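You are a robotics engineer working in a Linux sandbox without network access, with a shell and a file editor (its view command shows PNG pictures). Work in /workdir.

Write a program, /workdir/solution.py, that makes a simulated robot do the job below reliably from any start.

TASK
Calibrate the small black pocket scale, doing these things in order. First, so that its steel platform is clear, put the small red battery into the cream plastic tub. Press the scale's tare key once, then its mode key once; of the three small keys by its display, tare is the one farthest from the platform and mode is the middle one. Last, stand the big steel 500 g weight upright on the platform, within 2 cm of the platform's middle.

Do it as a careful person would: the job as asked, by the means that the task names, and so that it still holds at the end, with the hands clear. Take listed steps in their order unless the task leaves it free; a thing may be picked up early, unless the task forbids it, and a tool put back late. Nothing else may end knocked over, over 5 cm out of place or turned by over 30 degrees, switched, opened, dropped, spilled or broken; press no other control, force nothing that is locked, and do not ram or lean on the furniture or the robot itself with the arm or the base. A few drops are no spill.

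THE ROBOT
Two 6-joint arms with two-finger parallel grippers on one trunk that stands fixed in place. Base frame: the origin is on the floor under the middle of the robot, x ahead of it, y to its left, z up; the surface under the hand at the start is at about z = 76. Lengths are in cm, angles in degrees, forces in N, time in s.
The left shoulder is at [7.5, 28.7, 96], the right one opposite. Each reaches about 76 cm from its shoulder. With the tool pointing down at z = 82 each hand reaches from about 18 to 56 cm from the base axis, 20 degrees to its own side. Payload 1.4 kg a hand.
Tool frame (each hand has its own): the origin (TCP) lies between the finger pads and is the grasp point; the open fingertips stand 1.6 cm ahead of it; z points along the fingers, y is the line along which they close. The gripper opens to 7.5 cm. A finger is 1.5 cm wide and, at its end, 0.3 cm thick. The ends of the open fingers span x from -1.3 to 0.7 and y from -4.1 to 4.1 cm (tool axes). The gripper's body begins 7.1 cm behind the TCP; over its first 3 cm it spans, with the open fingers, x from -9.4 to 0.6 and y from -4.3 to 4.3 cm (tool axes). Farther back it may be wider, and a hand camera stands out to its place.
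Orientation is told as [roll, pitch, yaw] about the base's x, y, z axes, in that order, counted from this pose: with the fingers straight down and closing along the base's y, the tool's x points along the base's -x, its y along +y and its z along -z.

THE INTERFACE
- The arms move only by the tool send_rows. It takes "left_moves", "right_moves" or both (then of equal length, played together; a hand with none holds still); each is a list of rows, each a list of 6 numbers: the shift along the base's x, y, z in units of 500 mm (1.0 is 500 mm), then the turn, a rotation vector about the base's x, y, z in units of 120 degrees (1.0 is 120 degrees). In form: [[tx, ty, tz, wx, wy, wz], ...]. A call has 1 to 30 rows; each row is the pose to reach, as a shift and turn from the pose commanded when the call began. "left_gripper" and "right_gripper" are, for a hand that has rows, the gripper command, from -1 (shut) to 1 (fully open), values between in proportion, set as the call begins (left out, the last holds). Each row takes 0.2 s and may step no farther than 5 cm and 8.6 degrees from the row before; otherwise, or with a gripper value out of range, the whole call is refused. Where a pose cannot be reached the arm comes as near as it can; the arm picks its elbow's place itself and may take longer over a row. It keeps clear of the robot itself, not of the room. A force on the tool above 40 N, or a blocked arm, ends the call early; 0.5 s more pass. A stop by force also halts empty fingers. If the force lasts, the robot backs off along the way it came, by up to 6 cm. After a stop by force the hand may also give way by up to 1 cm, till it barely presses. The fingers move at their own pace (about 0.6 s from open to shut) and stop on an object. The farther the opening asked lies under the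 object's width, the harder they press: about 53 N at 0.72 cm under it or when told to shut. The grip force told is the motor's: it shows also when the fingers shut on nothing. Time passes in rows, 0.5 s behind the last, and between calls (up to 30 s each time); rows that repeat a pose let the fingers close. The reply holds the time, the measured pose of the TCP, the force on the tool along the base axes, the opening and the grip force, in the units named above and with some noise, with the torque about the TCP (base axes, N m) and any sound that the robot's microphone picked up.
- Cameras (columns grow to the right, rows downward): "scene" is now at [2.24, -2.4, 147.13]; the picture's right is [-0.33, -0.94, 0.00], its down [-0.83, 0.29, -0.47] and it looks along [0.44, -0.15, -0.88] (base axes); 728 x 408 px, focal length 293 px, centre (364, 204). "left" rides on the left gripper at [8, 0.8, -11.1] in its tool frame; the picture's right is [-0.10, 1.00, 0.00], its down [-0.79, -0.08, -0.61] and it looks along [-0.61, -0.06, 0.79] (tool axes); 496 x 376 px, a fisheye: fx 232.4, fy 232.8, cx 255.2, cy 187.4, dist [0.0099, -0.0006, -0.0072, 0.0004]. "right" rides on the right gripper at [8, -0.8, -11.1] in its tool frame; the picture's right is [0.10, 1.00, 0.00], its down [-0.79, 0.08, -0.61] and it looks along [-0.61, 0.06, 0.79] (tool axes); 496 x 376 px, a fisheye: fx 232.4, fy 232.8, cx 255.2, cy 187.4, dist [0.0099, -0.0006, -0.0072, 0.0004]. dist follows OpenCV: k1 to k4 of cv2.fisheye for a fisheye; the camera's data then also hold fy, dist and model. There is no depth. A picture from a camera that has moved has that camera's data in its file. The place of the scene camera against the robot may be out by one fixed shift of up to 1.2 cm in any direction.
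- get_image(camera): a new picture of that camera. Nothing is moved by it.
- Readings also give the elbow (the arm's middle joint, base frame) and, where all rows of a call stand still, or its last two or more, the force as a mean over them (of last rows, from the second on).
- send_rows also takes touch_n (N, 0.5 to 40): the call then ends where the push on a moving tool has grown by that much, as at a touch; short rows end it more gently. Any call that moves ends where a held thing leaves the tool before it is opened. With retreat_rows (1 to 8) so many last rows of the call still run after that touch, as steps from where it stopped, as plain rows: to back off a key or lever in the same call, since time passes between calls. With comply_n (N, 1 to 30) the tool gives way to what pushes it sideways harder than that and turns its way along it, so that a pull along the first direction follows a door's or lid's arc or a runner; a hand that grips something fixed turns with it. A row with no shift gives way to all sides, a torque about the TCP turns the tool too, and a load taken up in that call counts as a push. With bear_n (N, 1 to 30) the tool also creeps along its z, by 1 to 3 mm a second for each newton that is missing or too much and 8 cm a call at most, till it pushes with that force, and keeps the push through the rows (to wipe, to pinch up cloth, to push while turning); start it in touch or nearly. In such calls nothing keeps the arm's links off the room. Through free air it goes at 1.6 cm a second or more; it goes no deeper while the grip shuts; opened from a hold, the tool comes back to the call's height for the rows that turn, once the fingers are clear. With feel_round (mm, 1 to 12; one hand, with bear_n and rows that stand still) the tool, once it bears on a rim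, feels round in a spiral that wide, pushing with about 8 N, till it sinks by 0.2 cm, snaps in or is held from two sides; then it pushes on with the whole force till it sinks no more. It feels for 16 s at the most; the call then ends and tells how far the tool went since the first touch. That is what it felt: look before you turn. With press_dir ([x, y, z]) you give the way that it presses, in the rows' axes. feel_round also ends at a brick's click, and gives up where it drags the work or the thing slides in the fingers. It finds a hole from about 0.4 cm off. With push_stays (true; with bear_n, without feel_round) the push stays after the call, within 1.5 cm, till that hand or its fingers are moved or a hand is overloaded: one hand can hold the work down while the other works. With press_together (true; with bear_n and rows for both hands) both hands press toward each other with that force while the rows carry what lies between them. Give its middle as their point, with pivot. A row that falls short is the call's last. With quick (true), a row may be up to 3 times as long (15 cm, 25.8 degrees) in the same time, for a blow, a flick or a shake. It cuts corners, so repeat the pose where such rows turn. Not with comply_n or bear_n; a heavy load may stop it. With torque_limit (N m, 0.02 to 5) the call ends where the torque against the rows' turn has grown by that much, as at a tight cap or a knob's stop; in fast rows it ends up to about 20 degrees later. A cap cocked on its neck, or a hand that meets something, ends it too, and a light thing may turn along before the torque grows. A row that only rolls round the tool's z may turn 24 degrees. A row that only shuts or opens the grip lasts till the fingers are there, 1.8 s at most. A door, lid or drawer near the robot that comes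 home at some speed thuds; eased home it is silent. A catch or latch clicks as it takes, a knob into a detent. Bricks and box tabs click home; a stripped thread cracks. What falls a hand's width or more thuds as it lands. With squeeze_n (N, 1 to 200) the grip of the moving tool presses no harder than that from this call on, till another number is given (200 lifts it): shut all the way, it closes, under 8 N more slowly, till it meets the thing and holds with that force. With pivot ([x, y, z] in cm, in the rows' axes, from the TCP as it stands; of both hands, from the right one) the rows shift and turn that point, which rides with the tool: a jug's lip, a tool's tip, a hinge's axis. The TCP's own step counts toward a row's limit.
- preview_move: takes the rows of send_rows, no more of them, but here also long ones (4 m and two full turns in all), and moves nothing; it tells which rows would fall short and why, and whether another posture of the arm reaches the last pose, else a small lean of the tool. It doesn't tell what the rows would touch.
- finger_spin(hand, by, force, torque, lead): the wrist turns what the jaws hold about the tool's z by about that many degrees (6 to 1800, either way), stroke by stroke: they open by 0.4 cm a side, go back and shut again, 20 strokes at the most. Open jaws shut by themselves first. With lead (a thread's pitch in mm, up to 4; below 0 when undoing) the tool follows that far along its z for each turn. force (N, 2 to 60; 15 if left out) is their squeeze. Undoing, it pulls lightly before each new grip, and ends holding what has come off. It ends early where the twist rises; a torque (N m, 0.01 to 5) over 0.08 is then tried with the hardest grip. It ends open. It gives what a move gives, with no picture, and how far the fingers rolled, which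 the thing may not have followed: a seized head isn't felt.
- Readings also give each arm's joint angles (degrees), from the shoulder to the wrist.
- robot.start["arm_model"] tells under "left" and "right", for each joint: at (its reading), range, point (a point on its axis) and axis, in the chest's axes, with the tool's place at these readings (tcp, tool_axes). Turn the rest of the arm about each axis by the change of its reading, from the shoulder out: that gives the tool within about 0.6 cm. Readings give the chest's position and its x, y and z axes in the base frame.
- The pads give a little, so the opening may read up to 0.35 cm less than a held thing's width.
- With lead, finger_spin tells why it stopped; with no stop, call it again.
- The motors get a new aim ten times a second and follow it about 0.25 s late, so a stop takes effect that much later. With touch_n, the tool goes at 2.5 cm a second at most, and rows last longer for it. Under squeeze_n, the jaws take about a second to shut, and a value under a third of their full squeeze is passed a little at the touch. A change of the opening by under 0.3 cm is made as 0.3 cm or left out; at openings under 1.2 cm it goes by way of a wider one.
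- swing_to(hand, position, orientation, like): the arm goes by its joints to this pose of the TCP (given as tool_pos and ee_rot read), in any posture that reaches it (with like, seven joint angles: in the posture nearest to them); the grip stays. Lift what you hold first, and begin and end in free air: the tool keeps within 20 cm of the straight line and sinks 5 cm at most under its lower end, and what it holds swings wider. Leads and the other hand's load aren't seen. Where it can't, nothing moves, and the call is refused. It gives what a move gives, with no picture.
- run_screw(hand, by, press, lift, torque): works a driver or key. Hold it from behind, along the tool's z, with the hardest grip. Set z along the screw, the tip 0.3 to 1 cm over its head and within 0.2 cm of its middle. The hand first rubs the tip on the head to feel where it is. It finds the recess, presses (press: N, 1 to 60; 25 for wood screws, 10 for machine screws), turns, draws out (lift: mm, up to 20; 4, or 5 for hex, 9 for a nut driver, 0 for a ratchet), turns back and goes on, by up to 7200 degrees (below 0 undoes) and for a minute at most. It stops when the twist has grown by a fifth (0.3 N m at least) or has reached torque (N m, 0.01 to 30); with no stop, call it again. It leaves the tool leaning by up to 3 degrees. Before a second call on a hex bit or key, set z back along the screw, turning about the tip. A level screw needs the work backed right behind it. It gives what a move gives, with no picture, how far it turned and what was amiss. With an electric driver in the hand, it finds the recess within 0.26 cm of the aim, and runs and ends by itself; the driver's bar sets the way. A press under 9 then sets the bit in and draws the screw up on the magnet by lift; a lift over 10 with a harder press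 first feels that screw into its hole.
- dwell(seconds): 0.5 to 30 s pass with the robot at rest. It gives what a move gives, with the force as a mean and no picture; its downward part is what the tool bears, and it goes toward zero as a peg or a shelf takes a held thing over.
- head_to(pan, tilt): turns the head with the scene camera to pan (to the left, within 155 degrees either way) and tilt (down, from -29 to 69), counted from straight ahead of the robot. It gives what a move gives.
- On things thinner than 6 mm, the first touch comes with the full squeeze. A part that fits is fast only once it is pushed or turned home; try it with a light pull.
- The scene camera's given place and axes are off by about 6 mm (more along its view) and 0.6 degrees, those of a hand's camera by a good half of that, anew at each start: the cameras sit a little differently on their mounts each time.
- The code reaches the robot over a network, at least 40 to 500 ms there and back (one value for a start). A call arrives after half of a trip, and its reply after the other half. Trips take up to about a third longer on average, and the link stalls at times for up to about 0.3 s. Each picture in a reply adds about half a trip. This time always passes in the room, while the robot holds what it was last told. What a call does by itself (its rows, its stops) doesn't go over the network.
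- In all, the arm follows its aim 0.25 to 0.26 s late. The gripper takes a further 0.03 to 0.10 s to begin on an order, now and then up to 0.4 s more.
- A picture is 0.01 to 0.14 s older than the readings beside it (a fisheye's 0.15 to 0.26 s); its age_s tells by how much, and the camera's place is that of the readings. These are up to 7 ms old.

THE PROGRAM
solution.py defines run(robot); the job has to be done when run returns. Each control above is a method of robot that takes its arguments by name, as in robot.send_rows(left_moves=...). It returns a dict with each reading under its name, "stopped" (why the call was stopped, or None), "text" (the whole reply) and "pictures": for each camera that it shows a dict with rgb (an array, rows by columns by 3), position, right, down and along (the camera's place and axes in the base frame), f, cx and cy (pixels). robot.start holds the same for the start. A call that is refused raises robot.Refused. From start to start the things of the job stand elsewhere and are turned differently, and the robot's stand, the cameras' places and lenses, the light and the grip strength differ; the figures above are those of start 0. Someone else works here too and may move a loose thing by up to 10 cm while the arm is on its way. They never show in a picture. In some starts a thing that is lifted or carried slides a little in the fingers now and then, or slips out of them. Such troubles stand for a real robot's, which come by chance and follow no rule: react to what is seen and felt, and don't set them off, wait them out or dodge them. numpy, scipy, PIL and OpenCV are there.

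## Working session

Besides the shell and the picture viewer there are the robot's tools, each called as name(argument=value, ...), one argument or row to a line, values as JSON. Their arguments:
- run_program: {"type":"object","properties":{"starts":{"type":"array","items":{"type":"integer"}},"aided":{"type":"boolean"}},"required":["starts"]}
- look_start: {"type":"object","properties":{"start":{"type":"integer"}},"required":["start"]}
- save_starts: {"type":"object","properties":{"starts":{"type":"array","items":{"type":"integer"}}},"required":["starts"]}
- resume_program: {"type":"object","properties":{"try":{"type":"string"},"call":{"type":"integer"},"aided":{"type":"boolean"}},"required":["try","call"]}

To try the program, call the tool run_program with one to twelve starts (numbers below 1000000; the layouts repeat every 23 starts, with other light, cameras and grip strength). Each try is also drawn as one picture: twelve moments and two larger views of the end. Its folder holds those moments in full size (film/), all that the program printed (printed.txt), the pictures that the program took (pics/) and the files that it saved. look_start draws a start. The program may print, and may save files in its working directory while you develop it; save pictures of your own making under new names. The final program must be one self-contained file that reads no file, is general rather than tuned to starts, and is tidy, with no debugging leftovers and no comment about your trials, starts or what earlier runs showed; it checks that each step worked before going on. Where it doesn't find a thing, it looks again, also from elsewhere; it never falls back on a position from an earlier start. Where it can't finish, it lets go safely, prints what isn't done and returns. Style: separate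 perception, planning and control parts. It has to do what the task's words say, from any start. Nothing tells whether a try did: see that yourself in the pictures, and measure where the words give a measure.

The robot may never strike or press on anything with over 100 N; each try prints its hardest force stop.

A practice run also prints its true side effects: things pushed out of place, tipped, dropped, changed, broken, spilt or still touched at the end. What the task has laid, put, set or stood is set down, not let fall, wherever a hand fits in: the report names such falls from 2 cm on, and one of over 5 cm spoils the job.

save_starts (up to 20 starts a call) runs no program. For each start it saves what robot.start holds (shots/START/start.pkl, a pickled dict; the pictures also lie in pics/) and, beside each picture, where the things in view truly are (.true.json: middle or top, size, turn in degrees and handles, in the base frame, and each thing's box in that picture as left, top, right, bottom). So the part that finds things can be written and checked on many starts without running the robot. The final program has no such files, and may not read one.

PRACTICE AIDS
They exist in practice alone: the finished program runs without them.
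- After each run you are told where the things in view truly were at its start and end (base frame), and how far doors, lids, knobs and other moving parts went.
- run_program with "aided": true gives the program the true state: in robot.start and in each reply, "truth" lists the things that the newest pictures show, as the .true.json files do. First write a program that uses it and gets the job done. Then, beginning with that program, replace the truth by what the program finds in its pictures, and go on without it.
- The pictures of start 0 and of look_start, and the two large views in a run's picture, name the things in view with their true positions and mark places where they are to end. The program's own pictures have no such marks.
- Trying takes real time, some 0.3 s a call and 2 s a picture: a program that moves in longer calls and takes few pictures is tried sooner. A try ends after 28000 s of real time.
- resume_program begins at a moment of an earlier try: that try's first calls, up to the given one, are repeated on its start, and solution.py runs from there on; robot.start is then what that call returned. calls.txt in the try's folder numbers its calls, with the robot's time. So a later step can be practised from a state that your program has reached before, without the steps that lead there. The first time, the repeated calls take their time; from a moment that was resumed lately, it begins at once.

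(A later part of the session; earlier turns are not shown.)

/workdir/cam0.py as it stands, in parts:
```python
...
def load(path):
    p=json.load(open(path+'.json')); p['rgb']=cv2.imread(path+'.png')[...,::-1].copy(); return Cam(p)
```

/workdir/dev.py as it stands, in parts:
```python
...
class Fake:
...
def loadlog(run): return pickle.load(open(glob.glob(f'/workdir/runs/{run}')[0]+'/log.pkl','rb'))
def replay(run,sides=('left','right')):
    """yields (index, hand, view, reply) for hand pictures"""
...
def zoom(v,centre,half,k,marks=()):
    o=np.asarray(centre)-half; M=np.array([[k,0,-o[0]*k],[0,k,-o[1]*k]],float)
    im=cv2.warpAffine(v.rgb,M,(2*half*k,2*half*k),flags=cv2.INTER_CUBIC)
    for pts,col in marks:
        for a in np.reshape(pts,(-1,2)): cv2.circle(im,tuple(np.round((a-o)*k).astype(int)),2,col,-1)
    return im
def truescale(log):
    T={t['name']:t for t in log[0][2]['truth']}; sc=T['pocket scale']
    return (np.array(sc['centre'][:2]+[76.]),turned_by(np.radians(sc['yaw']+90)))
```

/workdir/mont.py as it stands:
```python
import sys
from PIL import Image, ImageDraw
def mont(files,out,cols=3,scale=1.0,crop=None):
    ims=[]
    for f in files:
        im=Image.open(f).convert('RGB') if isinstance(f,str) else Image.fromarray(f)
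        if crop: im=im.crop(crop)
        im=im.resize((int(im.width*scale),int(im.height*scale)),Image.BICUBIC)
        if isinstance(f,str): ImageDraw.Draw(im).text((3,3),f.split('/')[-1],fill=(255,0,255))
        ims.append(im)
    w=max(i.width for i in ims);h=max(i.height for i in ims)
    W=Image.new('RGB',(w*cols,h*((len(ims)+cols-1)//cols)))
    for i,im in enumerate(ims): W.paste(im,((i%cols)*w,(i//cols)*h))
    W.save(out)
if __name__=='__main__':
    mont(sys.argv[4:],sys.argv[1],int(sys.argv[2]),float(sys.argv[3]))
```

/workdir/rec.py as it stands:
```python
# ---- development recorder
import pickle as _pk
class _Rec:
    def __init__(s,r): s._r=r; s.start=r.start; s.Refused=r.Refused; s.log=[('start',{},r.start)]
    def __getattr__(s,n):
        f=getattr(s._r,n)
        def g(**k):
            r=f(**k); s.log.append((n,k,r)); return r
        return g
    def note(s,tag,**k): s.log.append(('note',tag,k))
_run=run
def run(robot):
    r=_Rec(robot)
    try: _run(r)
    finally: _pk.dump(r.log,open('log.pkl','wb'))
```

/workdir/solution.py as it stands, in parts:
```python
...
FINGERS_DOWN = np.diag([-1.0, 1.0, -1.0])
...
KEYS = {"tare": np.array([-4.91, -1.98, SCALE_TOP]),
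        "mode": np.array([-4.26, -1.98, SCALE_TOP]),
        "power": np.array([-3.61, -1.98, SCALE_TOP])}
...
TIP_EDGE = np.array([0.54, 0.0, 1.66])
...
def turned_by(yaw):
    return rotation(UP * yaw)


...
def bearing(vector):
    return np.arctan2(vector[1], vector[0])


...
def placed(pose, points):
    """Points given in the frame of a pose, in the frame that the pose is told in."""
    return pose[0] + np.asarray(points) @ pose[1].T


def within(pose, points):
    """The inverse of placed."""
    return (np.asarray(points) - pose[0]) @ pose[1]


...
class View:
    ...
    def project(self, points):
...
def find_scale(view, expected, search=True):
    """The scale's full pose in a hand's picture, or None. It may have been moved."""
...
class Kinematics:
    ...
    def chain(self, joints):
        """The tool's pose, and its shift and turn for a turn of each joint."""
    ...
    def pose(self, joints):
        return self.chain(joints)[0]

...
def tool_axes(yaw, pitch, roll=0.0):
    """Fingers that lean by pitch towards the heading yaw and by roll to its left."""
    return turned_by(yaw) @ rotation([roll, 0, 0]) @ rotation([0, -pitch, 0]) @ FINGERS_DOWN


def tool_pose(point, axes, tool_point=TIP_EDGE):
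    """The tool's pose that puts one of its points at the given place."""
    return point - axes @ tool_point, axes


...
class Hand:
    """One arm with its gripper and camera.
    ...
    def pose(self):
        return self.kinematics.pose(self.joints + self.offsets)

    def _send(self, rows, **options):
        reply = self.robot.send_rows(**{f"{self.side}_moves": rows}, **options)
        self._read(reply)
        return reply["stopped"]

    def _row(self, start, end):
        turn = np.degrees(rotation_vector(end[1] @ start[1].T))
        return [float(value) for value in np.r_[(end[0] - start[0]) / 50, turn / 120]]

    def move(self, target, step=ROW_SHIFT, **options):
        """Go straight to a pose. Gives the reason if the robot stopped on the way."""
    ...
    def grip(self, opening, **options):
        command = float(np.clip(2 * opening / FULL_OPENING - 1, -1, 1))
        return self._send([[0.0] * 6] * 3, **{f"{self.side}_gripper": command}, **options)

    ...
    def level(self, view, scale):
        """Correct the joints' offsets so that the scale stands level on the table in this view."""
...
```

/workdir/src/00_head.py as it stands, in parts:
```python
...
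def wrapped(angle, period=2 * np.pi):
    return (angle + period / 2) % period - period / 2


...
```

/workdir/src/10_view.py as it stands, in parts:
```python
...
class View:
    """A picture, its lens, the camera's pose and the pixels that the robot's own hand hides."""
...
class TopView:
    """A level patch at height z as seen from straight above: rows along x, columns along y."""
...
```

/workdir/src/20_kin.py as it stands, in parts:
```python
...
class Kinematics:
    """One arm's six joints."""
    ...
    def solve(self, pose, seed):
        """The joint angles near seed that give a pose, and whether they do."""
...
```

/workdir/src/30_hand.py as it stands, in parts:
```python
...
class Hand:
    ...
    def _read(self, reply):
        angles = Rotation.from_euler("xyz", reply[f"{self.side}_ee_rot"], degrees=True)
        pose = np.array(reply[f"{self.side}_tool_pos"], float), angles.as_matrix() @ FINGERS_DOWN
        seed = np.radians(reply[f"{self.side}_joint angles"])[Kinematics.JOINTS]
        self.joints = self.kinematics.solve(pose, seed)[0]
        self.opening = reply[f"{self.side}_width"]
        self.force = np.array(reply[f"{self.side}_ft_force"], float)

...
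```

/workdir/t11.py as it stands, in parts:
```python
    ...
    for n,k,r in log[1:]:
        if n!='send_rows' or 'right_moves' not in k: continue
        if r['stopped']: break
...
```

View /workdir/v/a.png

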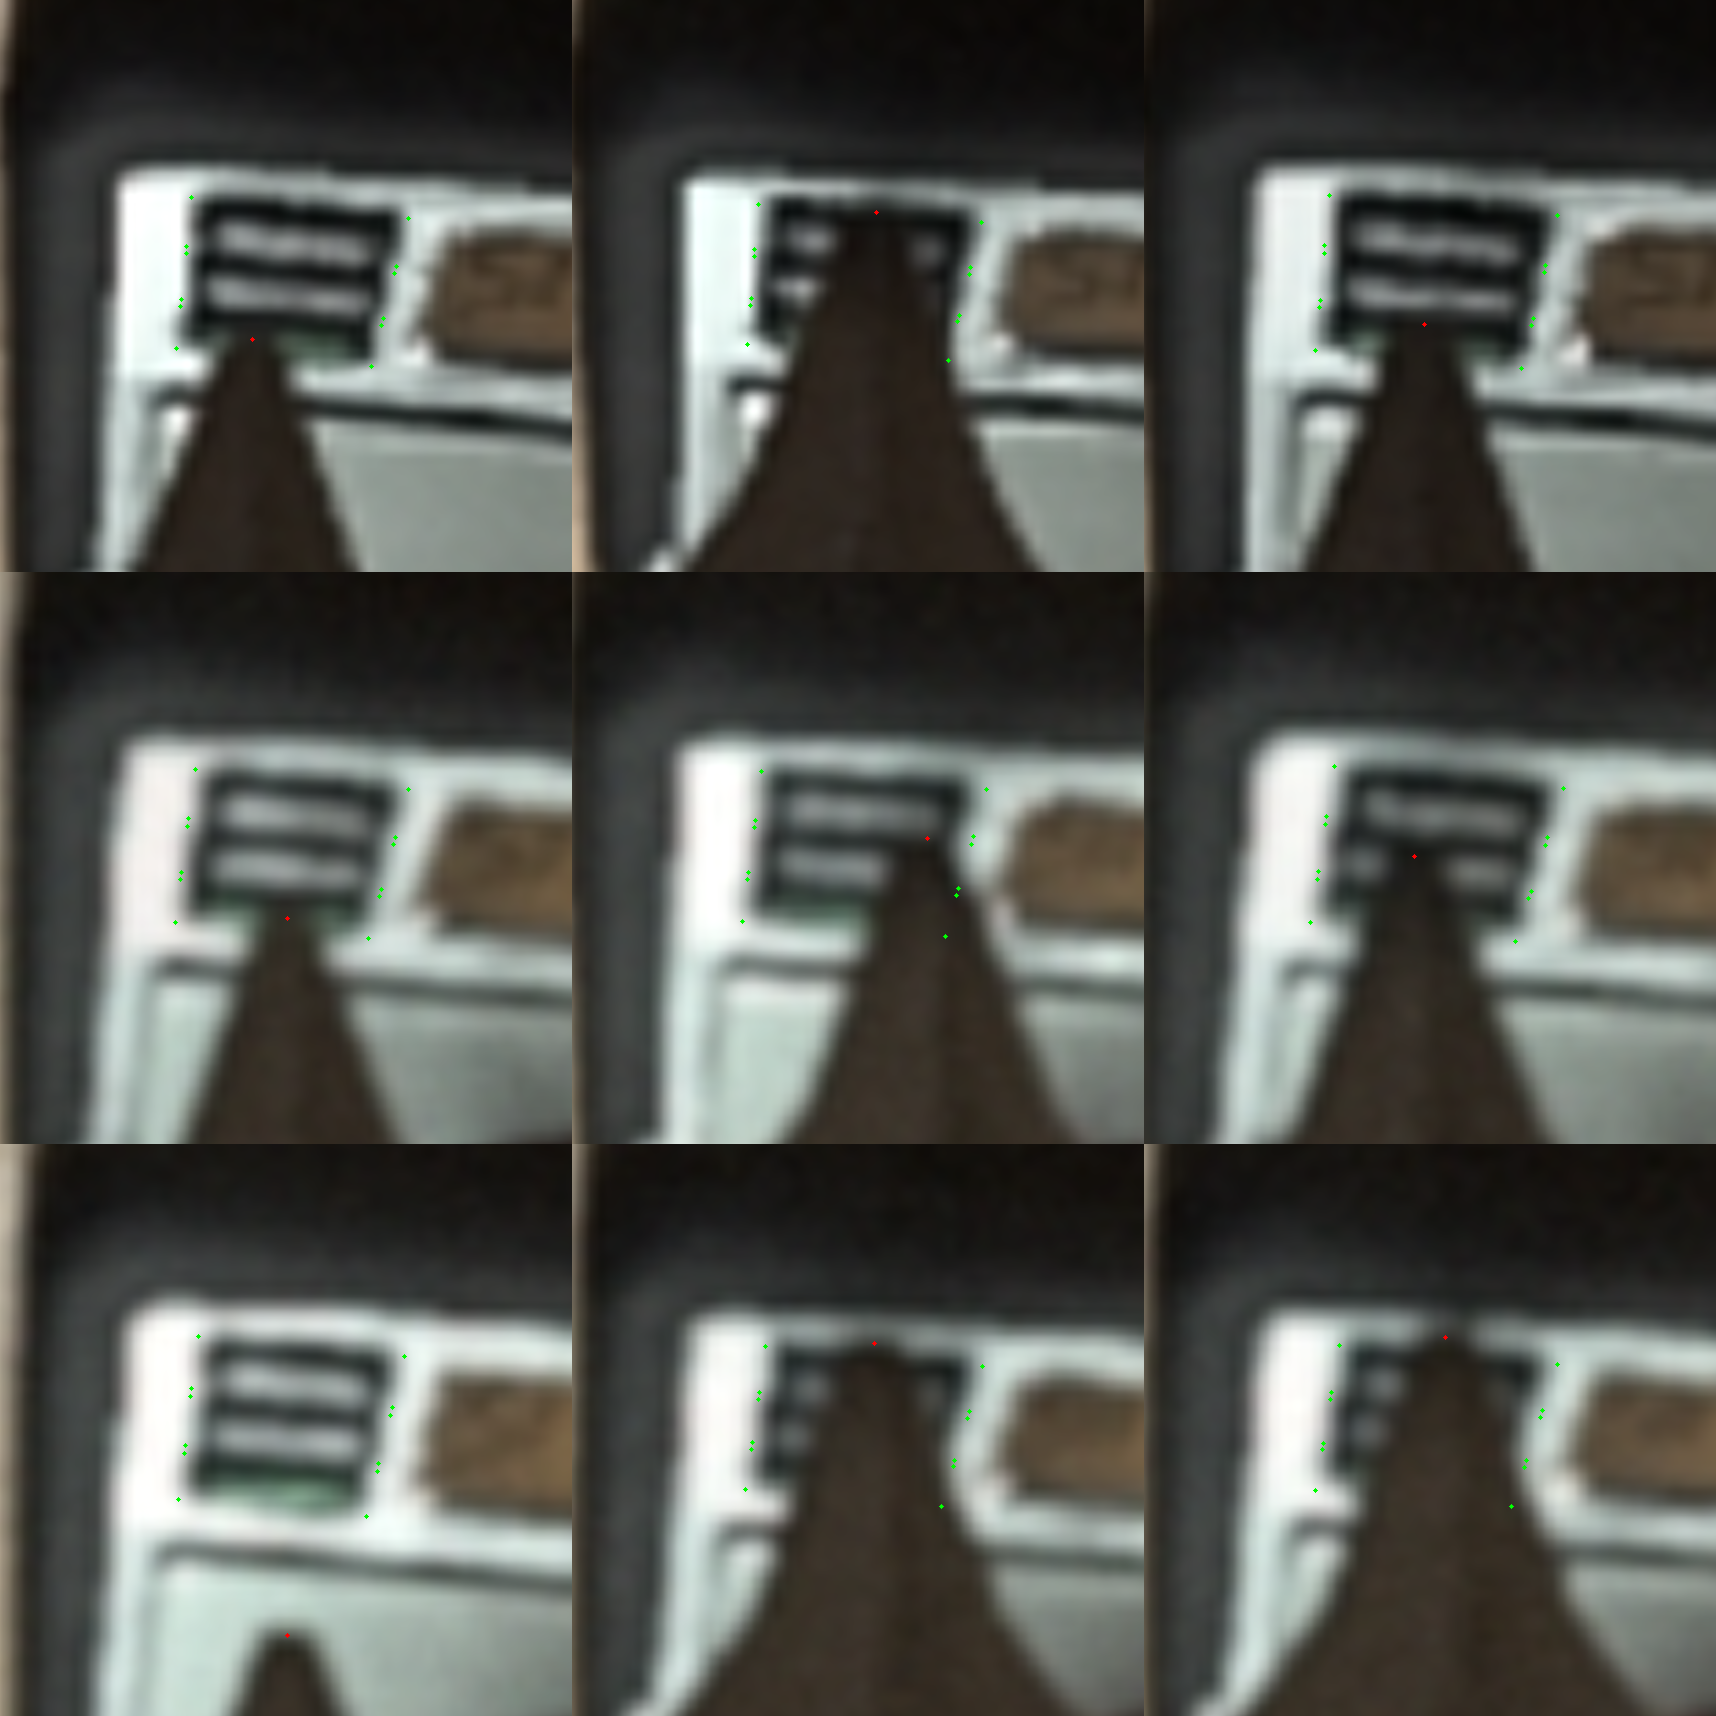

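```bash
cd /workdir; cat > exp1.py <<'E'
def run(robot):
    np.set_printoptions(precision=2,suppress=True,linewidth=200)
    T={t['name']:t for t in robot.start['truth']}; sc=T['pocket scale']
    scale=(np.array(sc['centre'][:2]+[76.]),turned_by(np.radians(sc['yaw']+90)))
    L,R=Hand(robot,'left'),Hand(robot,'right')
    L.move((np.array([26.,32,101]),FINGERS_DOWN))
    axes=tool_axes(bearing(scale[1][:,0]),np.radians(30))
    R.move(tool_pose(placed(scale,KEYS['tare']+[0,0,9]),axes))
    def look():
        nonlocal scale
        v=R.look(); p=find_scale(v,scale)
        if p is None: print('none'); return
        scale=R.level(v,p); return within(scale,placed(R.pose,TIP_EDGE))-KEYS['tare']
    def keys(): return {t['name'][0]:t['now'] for t in robot.log[-1][2]['truth'] if 'key' in t['name']}
    look()
    axes=tool_axes(bearing(scale[1][:,0]),np.radians(30))
    R.grip(0)
    R.move(tool_pose(placed(scale,KEYS['tare']+[0,0,3]),axes))
    L.move(tool_pose(placed(scale,KEYS['tare']+[-1,13,7]),tool_axes(np.radians(-80),np.radians(5))))
    K=np.array([80,80,80,30,15,15.])*100
    for u in (0.05,.2,.35,.5,.65,.8,.95,1.1):
        for h in (2,1,.45):
            R.move(tool_pose(placed(scale,KEYS['tare']+[u+.15,0.1,h]),axes),step=.5); look()
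        qc=R.joints+R.lead; J=R.kinematics.chain(R.joints)[1]; dq=(J[:3].T@[0,0,-1.])/K; out=[]
        for f in (5,9):
            R._send([R._row(R.kinematics.pose(qc),R.kinematics.pose(qc+f*dq*i/5)) for i in range(1,6)]); qc=qc+f*dq
            t=robot.log[-1][2]['text']; snd=[l for l in t.split('\n') if 'sound' in l or 'click' in l or 'hear' in l]
            tip=look(); k=keys(); L.look(); k.update(keys()); out+=[tip,R.force[2],list(k.items()),snd]
        print(*out)
        R._send([R._row(R.kinematics.pose(qc),R.kinematics.pose(qc-f*dq)) for f in (8,16,22)]); R.lead=-np.sign(dq)*R.DEAD_BAND
        R.move(tool_pose(placed(scale,KEYS['tare']+[u,0,3.5]),axes)); look()
E
cat src/*.py exp1.py rec.py > solution.py
```

```text
(no output)
```

run_program(
  starts=[6],
  aided=true,
)

```text
start 6: the program ran to its end; ended at 153 s after 126 calls; force stops 0; side effects: none; picture: runs/009_start6/film.png
truly, at the start (base frame, cm): battery middle [47.0, -0.6, 78.6], turned -102.0 degrees; spent battery tub middle [37.7, 22.4, 79.0], turned 41.0 degrees; calibration weight middle [33.8, -24.9, 79.3], turned -82.0 degrees; pocket scale platform top [44.9, 0.0, 78.1], turned -90.0 degrees; pocket scale middle [43.5, 0.0, 77.1], turned -90.0 degrees; tester slider middle [54.4, -33.7, 77.7], slid to 0.0 (shut 0.0, open 2.0); weighing dish middle [55.5, 27.5, 77.1], turned -90.0 degrees; battery tester middle [56.6, -37.0, 77.0], turned -90.0 degrees
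truly, at the end (base frame, cm): battery middle [47.0, -0.6, 78.6], turned -101.0 degrees; spent battery tub middle [37.7, 22.4, 79.0], turned 41.0 degrees; tare key middle [38.6, -2.0, 78.0], slid to -0.0 (shut 0.0, open 0.1); mode key middle [39.3, -2.0, 78.0], slid to -0.0 (shut 0.0, open 0.1); calibration weight middle [33.8, -24.9, 79.3], turned -82.0 degrees; pocket scale platform top [44.9, 0.0, 78.1], turned -90.0 degrees; power key middle [39.9, -2.0, 78.0], slid to -0.0 (shut 0.0, open 0.1); pocket scale middle [43.5, 0.0, 77.1], turned -90.0 degrees; weighing dish middle [55.5, 27.5, 77.1], turned -90.0 degrees; woven mat middle [68.0, -2.0, 76.1], its own corners [[51.5, 21.0, 76.1], [51.5, -25.0, 76.1], [84.5, -25.0, 76.1], [84.5, 21.0, 76.1]], 100% lying open; small weighing dish middle [65.0, 27.5, 76.8], turned -90.0 degrees; tester slider middle [54.4, -33.7, 77.7], slid to 0.0 (shut 0.0, open 2.0); left work table drawer middle [59.2, 33.3, 66.2], slid to 0.0 (shut 0.0, open 66.1); battery tester middle [56.6, -37.0, 77.0], turned -90.0 degrees; teaspoon middle [60.0, 47.0, 76.7], turned -82.0 degrees; right work table drawer middle [59.2, -33.3, 66.2], slid to 0.0 (shut 0.0, open 66.1)
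truly, parts that move: tester slider slides from 0 (shut) to 20 (open) mm: 0 at the start, 0 to 0 on the way, 0 at the end; right work table drawer slides from 0 (shut) to 661 (open) mm: 0 at the start, 0 to 0 on the way, 0 at the end; tare key slides from 0 (shut) to 1 (open) mm: -0 at the start, -0 to 1 on the way, -0 at the end; mode key slides from 0 (shut) to 1 (open) mm: -0 at the start, -0 to 1 on the way, -0 at the end; power key slides from 0 (shut) to 1 (open) mm: -0 at the start, -0 to 0.1 on the way, -0 at the end; left work table drawer slides from 0 (shut) to 661 (open) mm: 0 at the start, 0 to 0 on the way, 0 at the end
[ 0.17 -0.01 -0.11] 6.5 [('t', 0.1), ('m', -0.0)] ['heard: click'] [ 0.16 -0.02 -0.12] 16.0 [('t', 0.1), ('m', -0.0)] []
[ 0.51 -0.16 -0.08] 5.0 [('t', 0.1), ('m', -0.0)] ['heard: click'] [ 0.51 -0.17 -0.09] 5.8 [('t', 0.1), ('m', -0.0)] []
[ 0.35 -0.24 -0.1 ] 6.2 [('t', 0.1), ('m', -0.0)] ['heard: click'] [ 0.35 -0.24 -0.11] 17.1 [('t', 0.1), ('m', -0.0)] []
[ 0.1  -0.33 -0.08] 3.8 [('t', 0.09), ('m', -0.0)] ['heard: click'] [ 0.1  -0.33 -0.1 ] 13.4 [('t', 0.1)] []
[ 0.78  0.08 -0.05] 3.9 [('t', -0.0), ('m', 0.03)] [] [ 0.79  0.08 -0.07] 4.1 [('t', -0.0), ('m', 0.05), ('p', -0.0)] []
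[ 0.94 -0.17 -0.12] 6.3 [('t', -0.0), ('m', 0.1), ('p', -0.0)] ['heard: click'] [ 0.93 -0.17 -0.12] 16.0 [('t', -0.0), ('m', 0.1), ('p', -0.0)] []
[ 0.86  0.03 -0.11] 6.2 [('t', -0.0), ('m', 0.1), ('p', -0.0)] ['heard: click'] [ 0.86  0.03 -0.12] 16.1 [('t', -0.0), ('m', 0.1), ('p', -0.0)] []
[ 1.2  -0.34 -0.1 ] 5.4 [('t', -0.0), ('m', 0.09), ('p', 0.0)] ['heard: click'] [ 1.2  -0.35 -0.11] 14.3 [('t', -0.0), ('m', 0.1), ('p', 0.01)] []
```

```bash
cd /workdir
cat > t13.py <<'E'
from dev import *
log=loadlog('009_start6')
for i,(n,k,r) in enumerate(log):
    if n=='send_rows' and (r['stopped'] or 'heard' in r['text']): print(i,r['stopped'],[l for l in r['text'].split('\n') if 'heard' in l],r['time'])
print([k for k in r if k!='truth'])
print([list(r) for n,k,r in log if 'heard' in r['text']][0])
ims=[]
scale=truescale(log); c=0
for n,(i,h,v,r) in enumerate(replay('009_start6',('left',))):
    if n%2==0 and n<12:
        ims.append(zoom(v,v.project(placed(scale,KEYS['mode'])),26,11))
mont(ims,'v/a.png',3,.8)
E
python3 t13.py
```

```text
13 None ['heard: click'] 22.4
28 None ['heard: click'] 39.6
43 None ['heard: click'] 56.5
58 None ['heard: click'] 74.2
88 None ['heard: click'] 110.4
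103 None ['heard: click'] 127.7
118 None ['heard: click'] 144.3
['stopped', 'text', 'taken', 'pictures']
['stopped', 'text', 'time', 'left_tool_pos', 'left_ee_rot', 'left_ft_force', 'left_moment', 'left_width', 'left_grip_force', 'left_joint angles', 'left_elbow', 'right_tool_pos', 'right_ee_rot', 'right_ft_force', 'right_moment', 'right_width', 'right_grip_force', 'right_joint angles', 'right_elbow', "right joints allow a turn about the tool's z of", 'chest position', 'chest axes', 'head pan, tilt', 'heard', 'truth', 'pictures']
```

View /workdir/v/a.png

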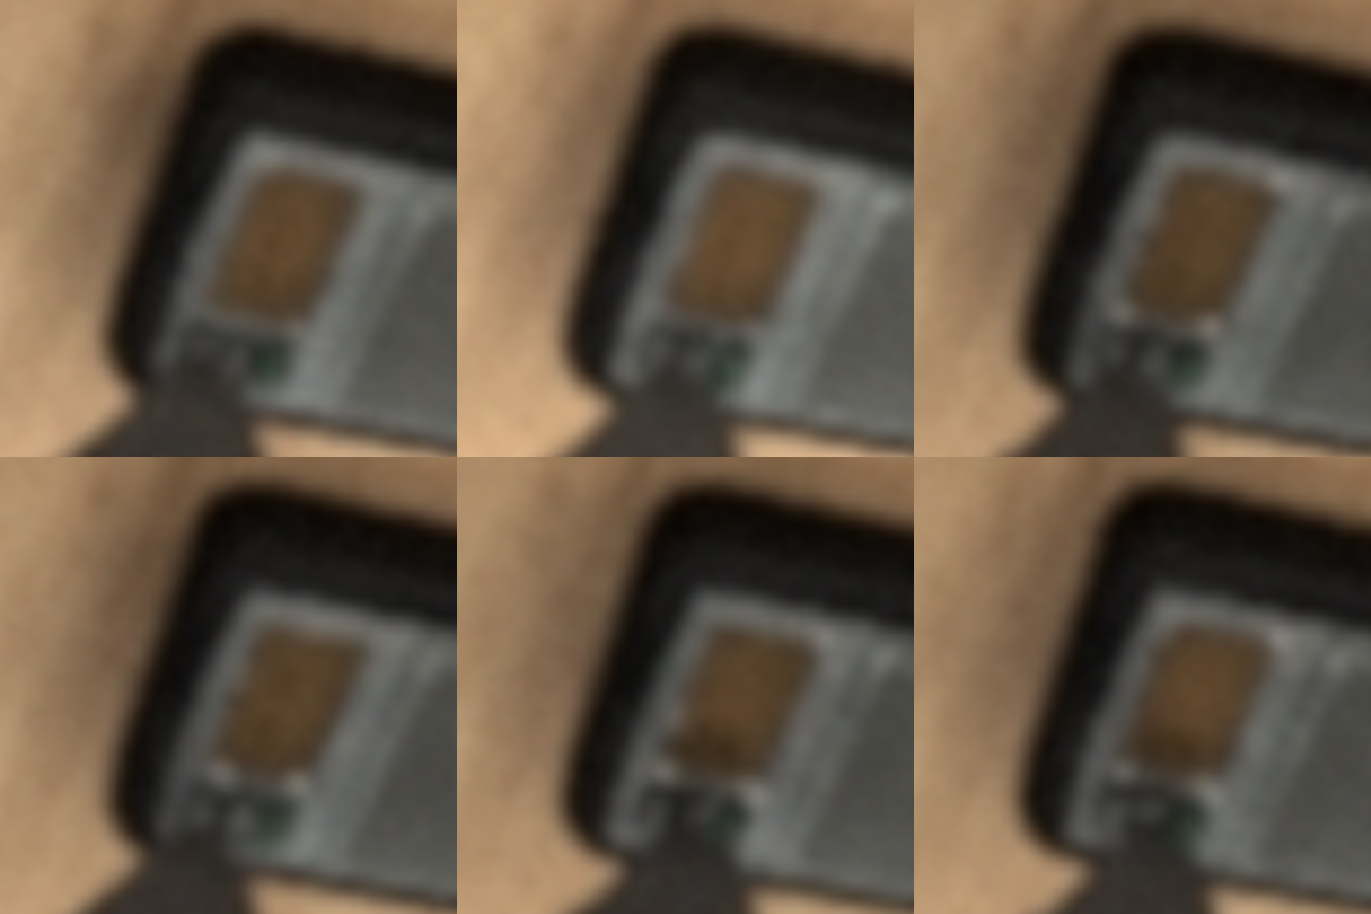

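```bash
cd /workdir; cat > t13.py <<'E'
from dev import *
log=loadlog('009_start6')
print(repr(log[13][2]['heard']))
for i in (28,31,73,76,88,91):
    n,k,r=log[i]; print(i,np.array(k['right_moves'][-1])*[50,50,50,120,120,120],r['time'],r['right_joint angles'],r['right_ft_force'],r['right_moment'],[l for l in r['text'].split('\n') if not l.startswith(('left','right_','chest','head','time'))])
print(open('runs/009_start6/calls.txt').read().split('\n')[70:80])
E
python3 t13.py
```

```text
'click'
28 [-1.03 -0.82 -1.55 -1.78  2.48  0.19] 39.6 [44.8, 33.6, 0.0, 105.7, 19.0, 109.5, 39.7] [-1.5, -1.4, 5.0] [0.07, 0.03, 0.03] ["right joints allow a turn about the tool's z of: [80.0, 0.0]", 'heard: click']
31 [-1.97 -1.58 -2.59 -3.19  4.48  0.27] 42.5 [44.8, 33.6, 0.0, 105.7, 19.0, 109.5, 39.6] [-3.9, -4.7, 5.8] [0.03, 0.02, 0.05] ['right hand out of reach, approached as far as the arm can: row 2 (row 2: the arm would meet the other arm; short by 0.5 cm and 1.0 degrees)', "right joints allow a turn about the tool's z of: [80.0, 0.0]"]
73 [-1.04 -0.82 -1.58 -1.81  2.49  0.19] 94.2 [44.8, 33.9, 0.0, 104.9, 19.3, 109.5, 39.2] [-1.0, -1.3, 3.9] [-0.03, 0.03, 0.05] ["right joints allow a turn about the tool's z of: [80.0, 0.0]"]
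76 [-1.98 -1.59 -2.63 -3.25  4.49  0.27] 96.8 [44.8, 33.9, 0.0, 104.9, 19.2, 109.6, 39.3] [-0.4, -0.2, 4.1] [-0.03, 0.08, 0.01] ['right hand out of reach, approached as far as the arm can: row 1 (row 1: the arm would meet the other arm; short by 0.7 cm and 1.0 degrees)', "right joints allow a turn about the tool's z of: [80.0, 0.0]"]
88 [-1.04 -0.81 -1.52 -1.74  2.47  0.17] 110.4 [44.4, 33.8, 0.0, 105.5, 18.5, 109.4, 38.4] [-3.7, -3.6, 6.3] [0.0, -0.04, 0.05] ["right joints allow a turn about the tool's z of: [80.0, 0.0]", 'heard: click']
91 [-1.99 -1.57 -2.54 -3.11  4.46  0.25] 113.9 [44.4, 33.9, 0.0, 105.8, 18.2, 109.4, 38.3] [-1.1, 0.6, 16.0] [0.01, 0.04, -0.02] ["right joints allow a turn about the tool's z of: [80.0, -10.0]"]
['71 91.5 s send_rows', '72 92.0 s get_image', '73 94.2 s send_rows', '74 94.7 s get_image', '75 95.4 s get_image', '76 96.8 s send_rows', '77 97.3 s get_image', '78 98.1 s get_image', '79 99.9 s send_rows', '80 101.4 s send_rows']
```

```bash
cd /workdir
cat > t14.py <<'E'
from dev import *
import json
for s in range(23):
    th={}
    for c in ['scene','left','right']:
        for t in json.load(open(f'shots/{s}/pics/000_{c}.true.json'))['things']:
            if t['name']=='battery' and t['centre'][2]<78.3: continue
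            th.setdefault(t['name'],t)
    st=pickle.load(open(f'shots/{s}/start.pkl','rb')); out=[]
    if 'battery' not in th: print(s,'?'); continue
    b=np.array(th['battery']['centre']); by=np.radians(th['battery']['yaw']); sc=np.array(th['pocket scale']['centre'])
    for h in('left','right'):
        K=Kinematics(st,h); best=None
        for yaw in (by,by+np.pi):
            for pitch in range(-10,45,5):
                for roll in range(-30,31,5):
                    cost=abs(roll)*2+abs(pitch-10)*.5
                    if best and cost>=best[0]: continue
                    q,ok=K.solve(tool_pose(b-[0,0,.4],tool_axes(yaw,np.radians(pitch),np.radians(roll))),K.home)
                    if ok and np.degrees(q[2])>25 and (q>K.limits[0]+.08).all() and (q<K.limits[1]-.08).all(): best=(cost,round(np.degrees(wrapped(yaw))),pitch,roll,np.degrees(q).round().astype(int).tolist())
        out.append(best and best[1:])
    g=lambda n: (np.array(th[n]['centre'])-sc)[:2].round() if n in th else None
    print(s,sc[:2],'bat',(b-sc)[:2],'tub',g('spent battery tub'),'w',g('calibration weight'),out[0],out[1] and out[1][:3])
E
python3 t14.py
cat > t15.py <<'E'
from dev import *
ims=[]
for st in [1,2,3,4,5,6,8,9,12,13,15,19]:
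    log=pickle.load(open(f'runs/005_start{st}/log.pkl','rb'))
    fk=Fake(log[0][1]); H={h:Hand(fk,h) for h in ('left','right')}
    T=[r for t,r in log if t=='truth'][0]['T']; sc=T['pocket scale']
    exp=(np.array(sc['centre'][:2]+[76.]),turned_by(np.radians(sc['yaw']+90))); n=0
    for tag,r in log[1:]:
        if 'time' in r: last=r
        for h in r.get('pictures',{}):
            if tag!='bat': continue
            H[h]._read(last); fk.img=r; v=H[h].look(); p=find_scale(v,exp); n+=1
            if p is None or n==4: continue
            p=H[h].level(v,p)
            bt=[t for t in log[0][1]['truth']+r['truth'] if t['name']=='battery' and t['centre'][2]>78.3][0]
            ims.append(zoom(v,v.project(placed(p,within(exp,bt['centre']))),40,4))
mont(ims,'v/a.png',6,1)
E
python3 t15.py
```

```text
0 [38.5 -5. ] bat [ 0.5 -1.7] tub [ 2. 26.] w [-10. -12.] (-86, 10, 0, [49, 60, 55, 57, 84, -36]) (94, 10, 0)
1 [43.5  0. ] bat [4.2 2. ] tub [-5. 11.] w [  0. -13.] (22, 10, 0, [32, 63, 49, 62, 98, 54]) (22, 15, 0)
2 [48.5  0. ] bat [-1.5  1.7] tub [-2. 19.] w [-4. -9.] (-49, 10, 0, [35, 62, 51, 57, 88, -14]) (131, 10, 0)
3 [48.5  0. ] bat [-0.5  1.9] tub [-8. 10.] w [ -5. -26.] (-18, 10, 0, [33, 65, 46, 60, 93, 15]) (-18, 15, 0)
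4 [ 34.3 -27.2] bat [-2.4  1.3] tub [ 8. 18.] w [-10. -17.] (-61, 35, 0, [66, 66, 48, 31, 93, 4]) (-61, 10, 0)
5 [43.5  5. ] bat [-1.2  0.1] tub [ 3. 29.] w [-10. -18.] (-34, 10, 0, [34, 47, 80, 43, 90, 0]) (146, 10, 0)
6 [43.5  0. ] bat [ 3.5 -0.6] tub [-6. 22.] w [-10. -25.] (-102, 10, 0, [38, 66, 42, 67, 81, -63]) (78, 10, 0)
7 [43.5  0. ] bat [2.2 1.3] tub [-13.  13.] w [  2. -18.] (-77, 10, 0, [37, 59, 57, 57, 84, -39]) (103, 10, 0)
8 [43.5  0. ] bat [ 0.6 -1.8] tub [-1. 30.] w [ -2. -13.] (60, 10, 0, [38, 60, 55, 67, 100, 98]) (60, 10, 0)
9 [48.5  0. ] bat [2.1 1.6] tub [ 3. 19.] w [ -2. -17.] (-70, 15, 0, [33, 67, 42, 59, 81, -37]) (110, 10, -5)
10 [43.5 -5. ] bat [-1.4  0.7] tub [ 1. 24.] w [ -3. -27.] (6, 10, 0, [42, 61, 52, 60, 97, 48]) (6, 10, 0)
11 [38.5  0. ] bat [1.3 1.8] tub [-8. 12.] w [ -7. -16.] (-98, 10, 0, [42, 46, 81, 48, 82, -56]) (82, 10, 0)
12 [48.5 -5. ] bat [-4.6  2.8] tub [ 1. 21.] w [  6. -24.] (62, 10, 0, [38, 60, 55, 67, 100, 101]) (62, 10, 0)
13 [43.5  0. ] bat [3.9 1.8] tub [-0. 19.] w [  5. -10.] (-22, 10, 0, [34, 63, 49, 58, 92, 12]) (-22, 10, 0)
14 [48.5  0. ] bat [-3.4  2. ] tub [-10.  15.] w [  2. -19.] (3, 10, 0, [34, 56, 62, 54, 96, 37]) (3, 10, 0)
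15 [43.5  5. ] bat [-2.2 -3.2] tub [-9. 19.] w [ -3. -25.] (-7, 10, 0, [38, 49, 76, 47, 95, 30]) (-7, 10, 0)
16 [43.5  5. ] bat [-0.9 -2.5] tub [-4. 15.] w [  4. -22.] (-134, 10, 0, [39, 49, 75, 57, 80, -95]) (46, 10, 0)
17 [38.5 -5. ] bat [0.5 1.4] tub [-2. 11.] w [ -0. -22.] (-64, 10, 0, [46, 54, 67, 50, 87, -18]) (-64, 10, 0)
18 [43.5  0. ] bat [-2.   2.7] tub [-6. 10.] w [  2. -21.] (-17, 10, 0, [37, 48, 77, 45, 93, 20]) (-17, 10, 0)
19 [53.5  0. ] bat [2.1 1. ] tub [-7. 16.] w [ -1. -16.] (-13, 25, 0, [31, 67, 43, 46, 98, 17]) (-13, 30, 0)
20 [38.5 -5. ] bat [-1.6  1.5] tub [-7. 11.] w [  5. -10.] (-4, 10, 0, [46, 50, 74, 49, 97, 41]) (-4, 10, 0)
21 [38.5  0. ] bat [-0.8  0.3] tub [-5. 12.] w [  2. -20.] (-25, 10, 0, [42, 45, 82, 43, 93, 17]) (155, 10, 0)
22 [38.5  0. ] bat [-1.8  0. ] tub [-2. 13.] w [ -1. -19.] (-39, 10, 0, [44, 44, 84, 41, 91, 5]) (141, 10, 0)
```

View /workdir/v/a.png

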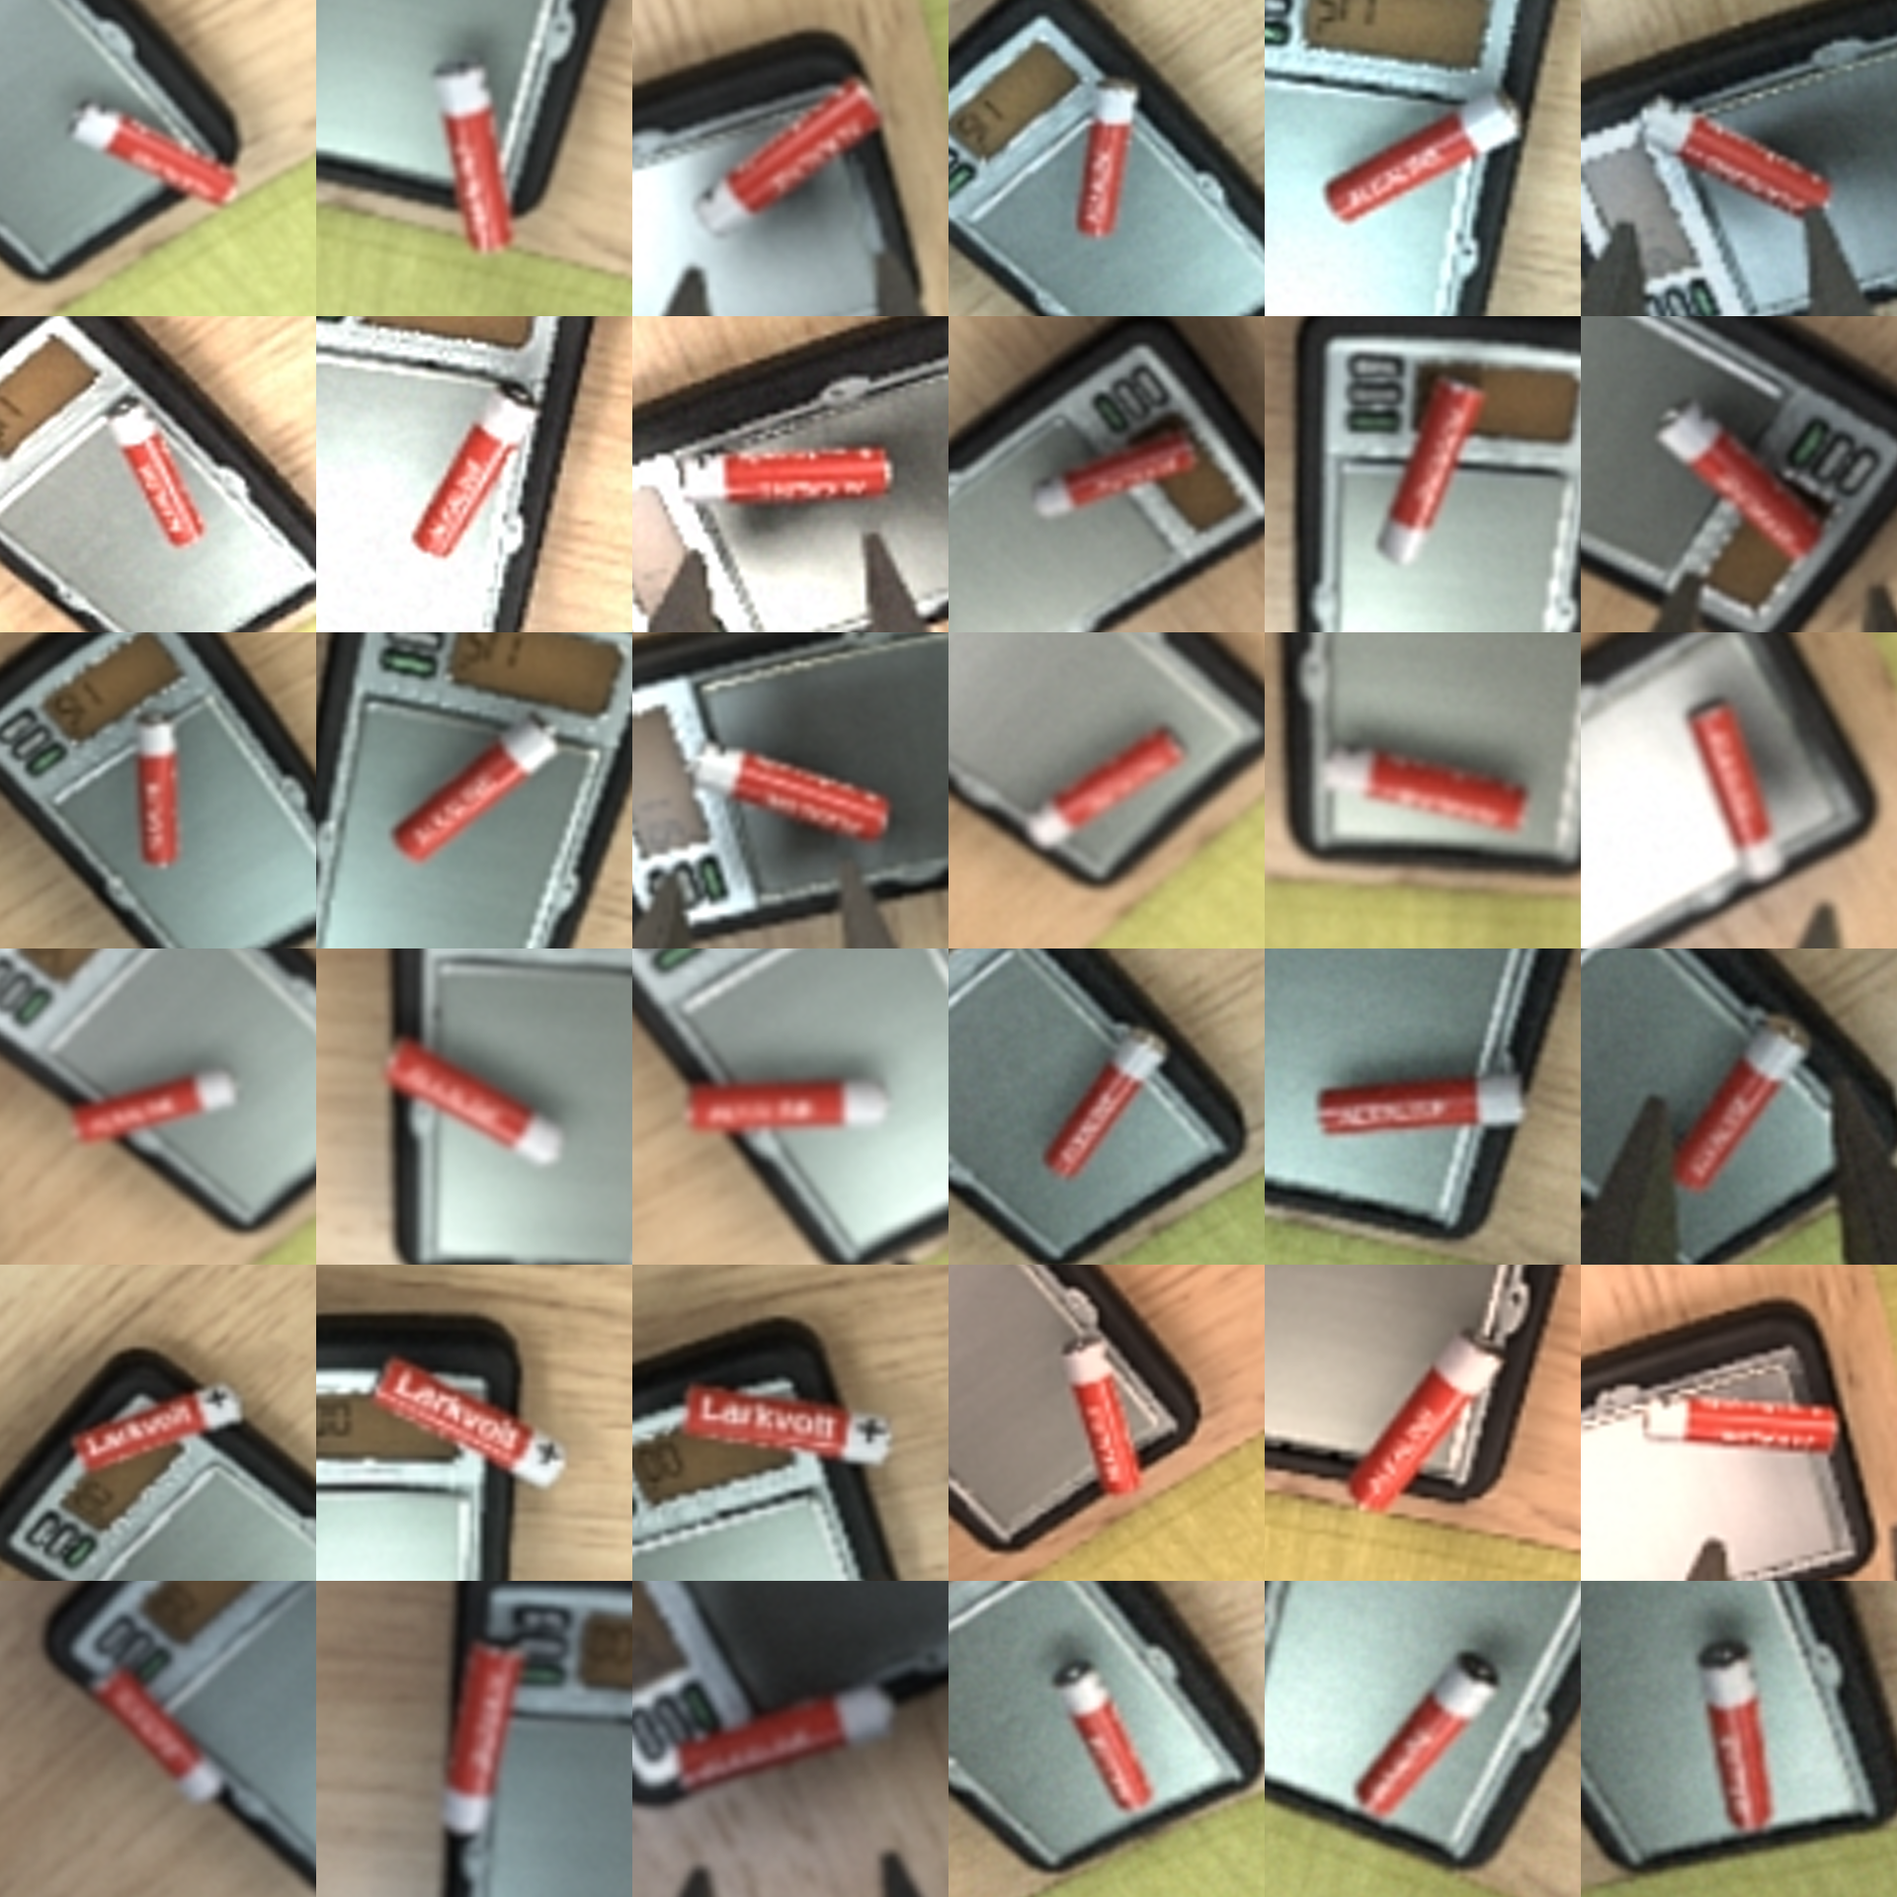

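```bash
cd /workdir; cat >> dev.py <<'E'
def surveys():
    for st in [1,2,3,4,5,6,8,9,12,13,15,19]:
        log=pickle.load(open(f'/workdir/runs/005_start{st}/log.pkl','rb'))
        T=[r for t,r in log if t=='truth'][0]['T']
        yield st,View([r for t,r in log if t=='survey'][0]['pictures']['scene']),T
def handviews(tags):
  for st in [1,2,3,4,5,6,8,9,12,13,15,19]:
    log=pickle.load(open(f'/workdir/runs/005_start{st}/log.pkl','rb'))
    fk=Fake(log[0][1]); H={h:Hand(fk,h) for h in ('left','right')}
    T=[r for t,r in log if t=='truth'][0]['T']; sc=T['pocket scale']
    exp=(np.array(sc['centre'][:2]+[76.]),turned_by(np.radians(sc['yaw']+90))); first={'left':1,'right':1}
    for tag,r in log[1:]:
        if 'time' in r: last=r
        for h in r.get('pictures',{}):
            if h=='scene': continue
            H[h]._read(last); fk.img=r; v=H[h].look(); p=None
            if tag=='bat' or (tag=='scale' and first[h]):
                first[h]=0; p=find_scale(v,exp)
                if p is not None: p=H[h].level(v,p)
            if tag in tags: yield st,tag,H[h],v,{**T,**{t['name']:t for t in r['truth'] if t['name']!='battery' or t['centre'][2]>78.3}},p,exp
E
cat > t16.py <<'E'
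from dev import *
ims=[]
for st,v,T in surveys():
    for n in ('spent battery tub','calibration weight','weighing dish'):
        t=TopView(v,T[n]['centre'],7,82,14); ims.append(t.rgb[::-1,::-1].astype(np.uint8))
mont(ims,'v/a.png',9,1)
E
python3 t16.py
```

```text
Traceback (most recent call last):
  File "/workdir/t16.py", line 5, in <module>
    t=TopView(v,T[n]['centre'],7,82,14); ims.append(t.rgb[::-1,::-1].astype(np.uint8))
                ~^^^
KeyError: 'weighing dish'
```

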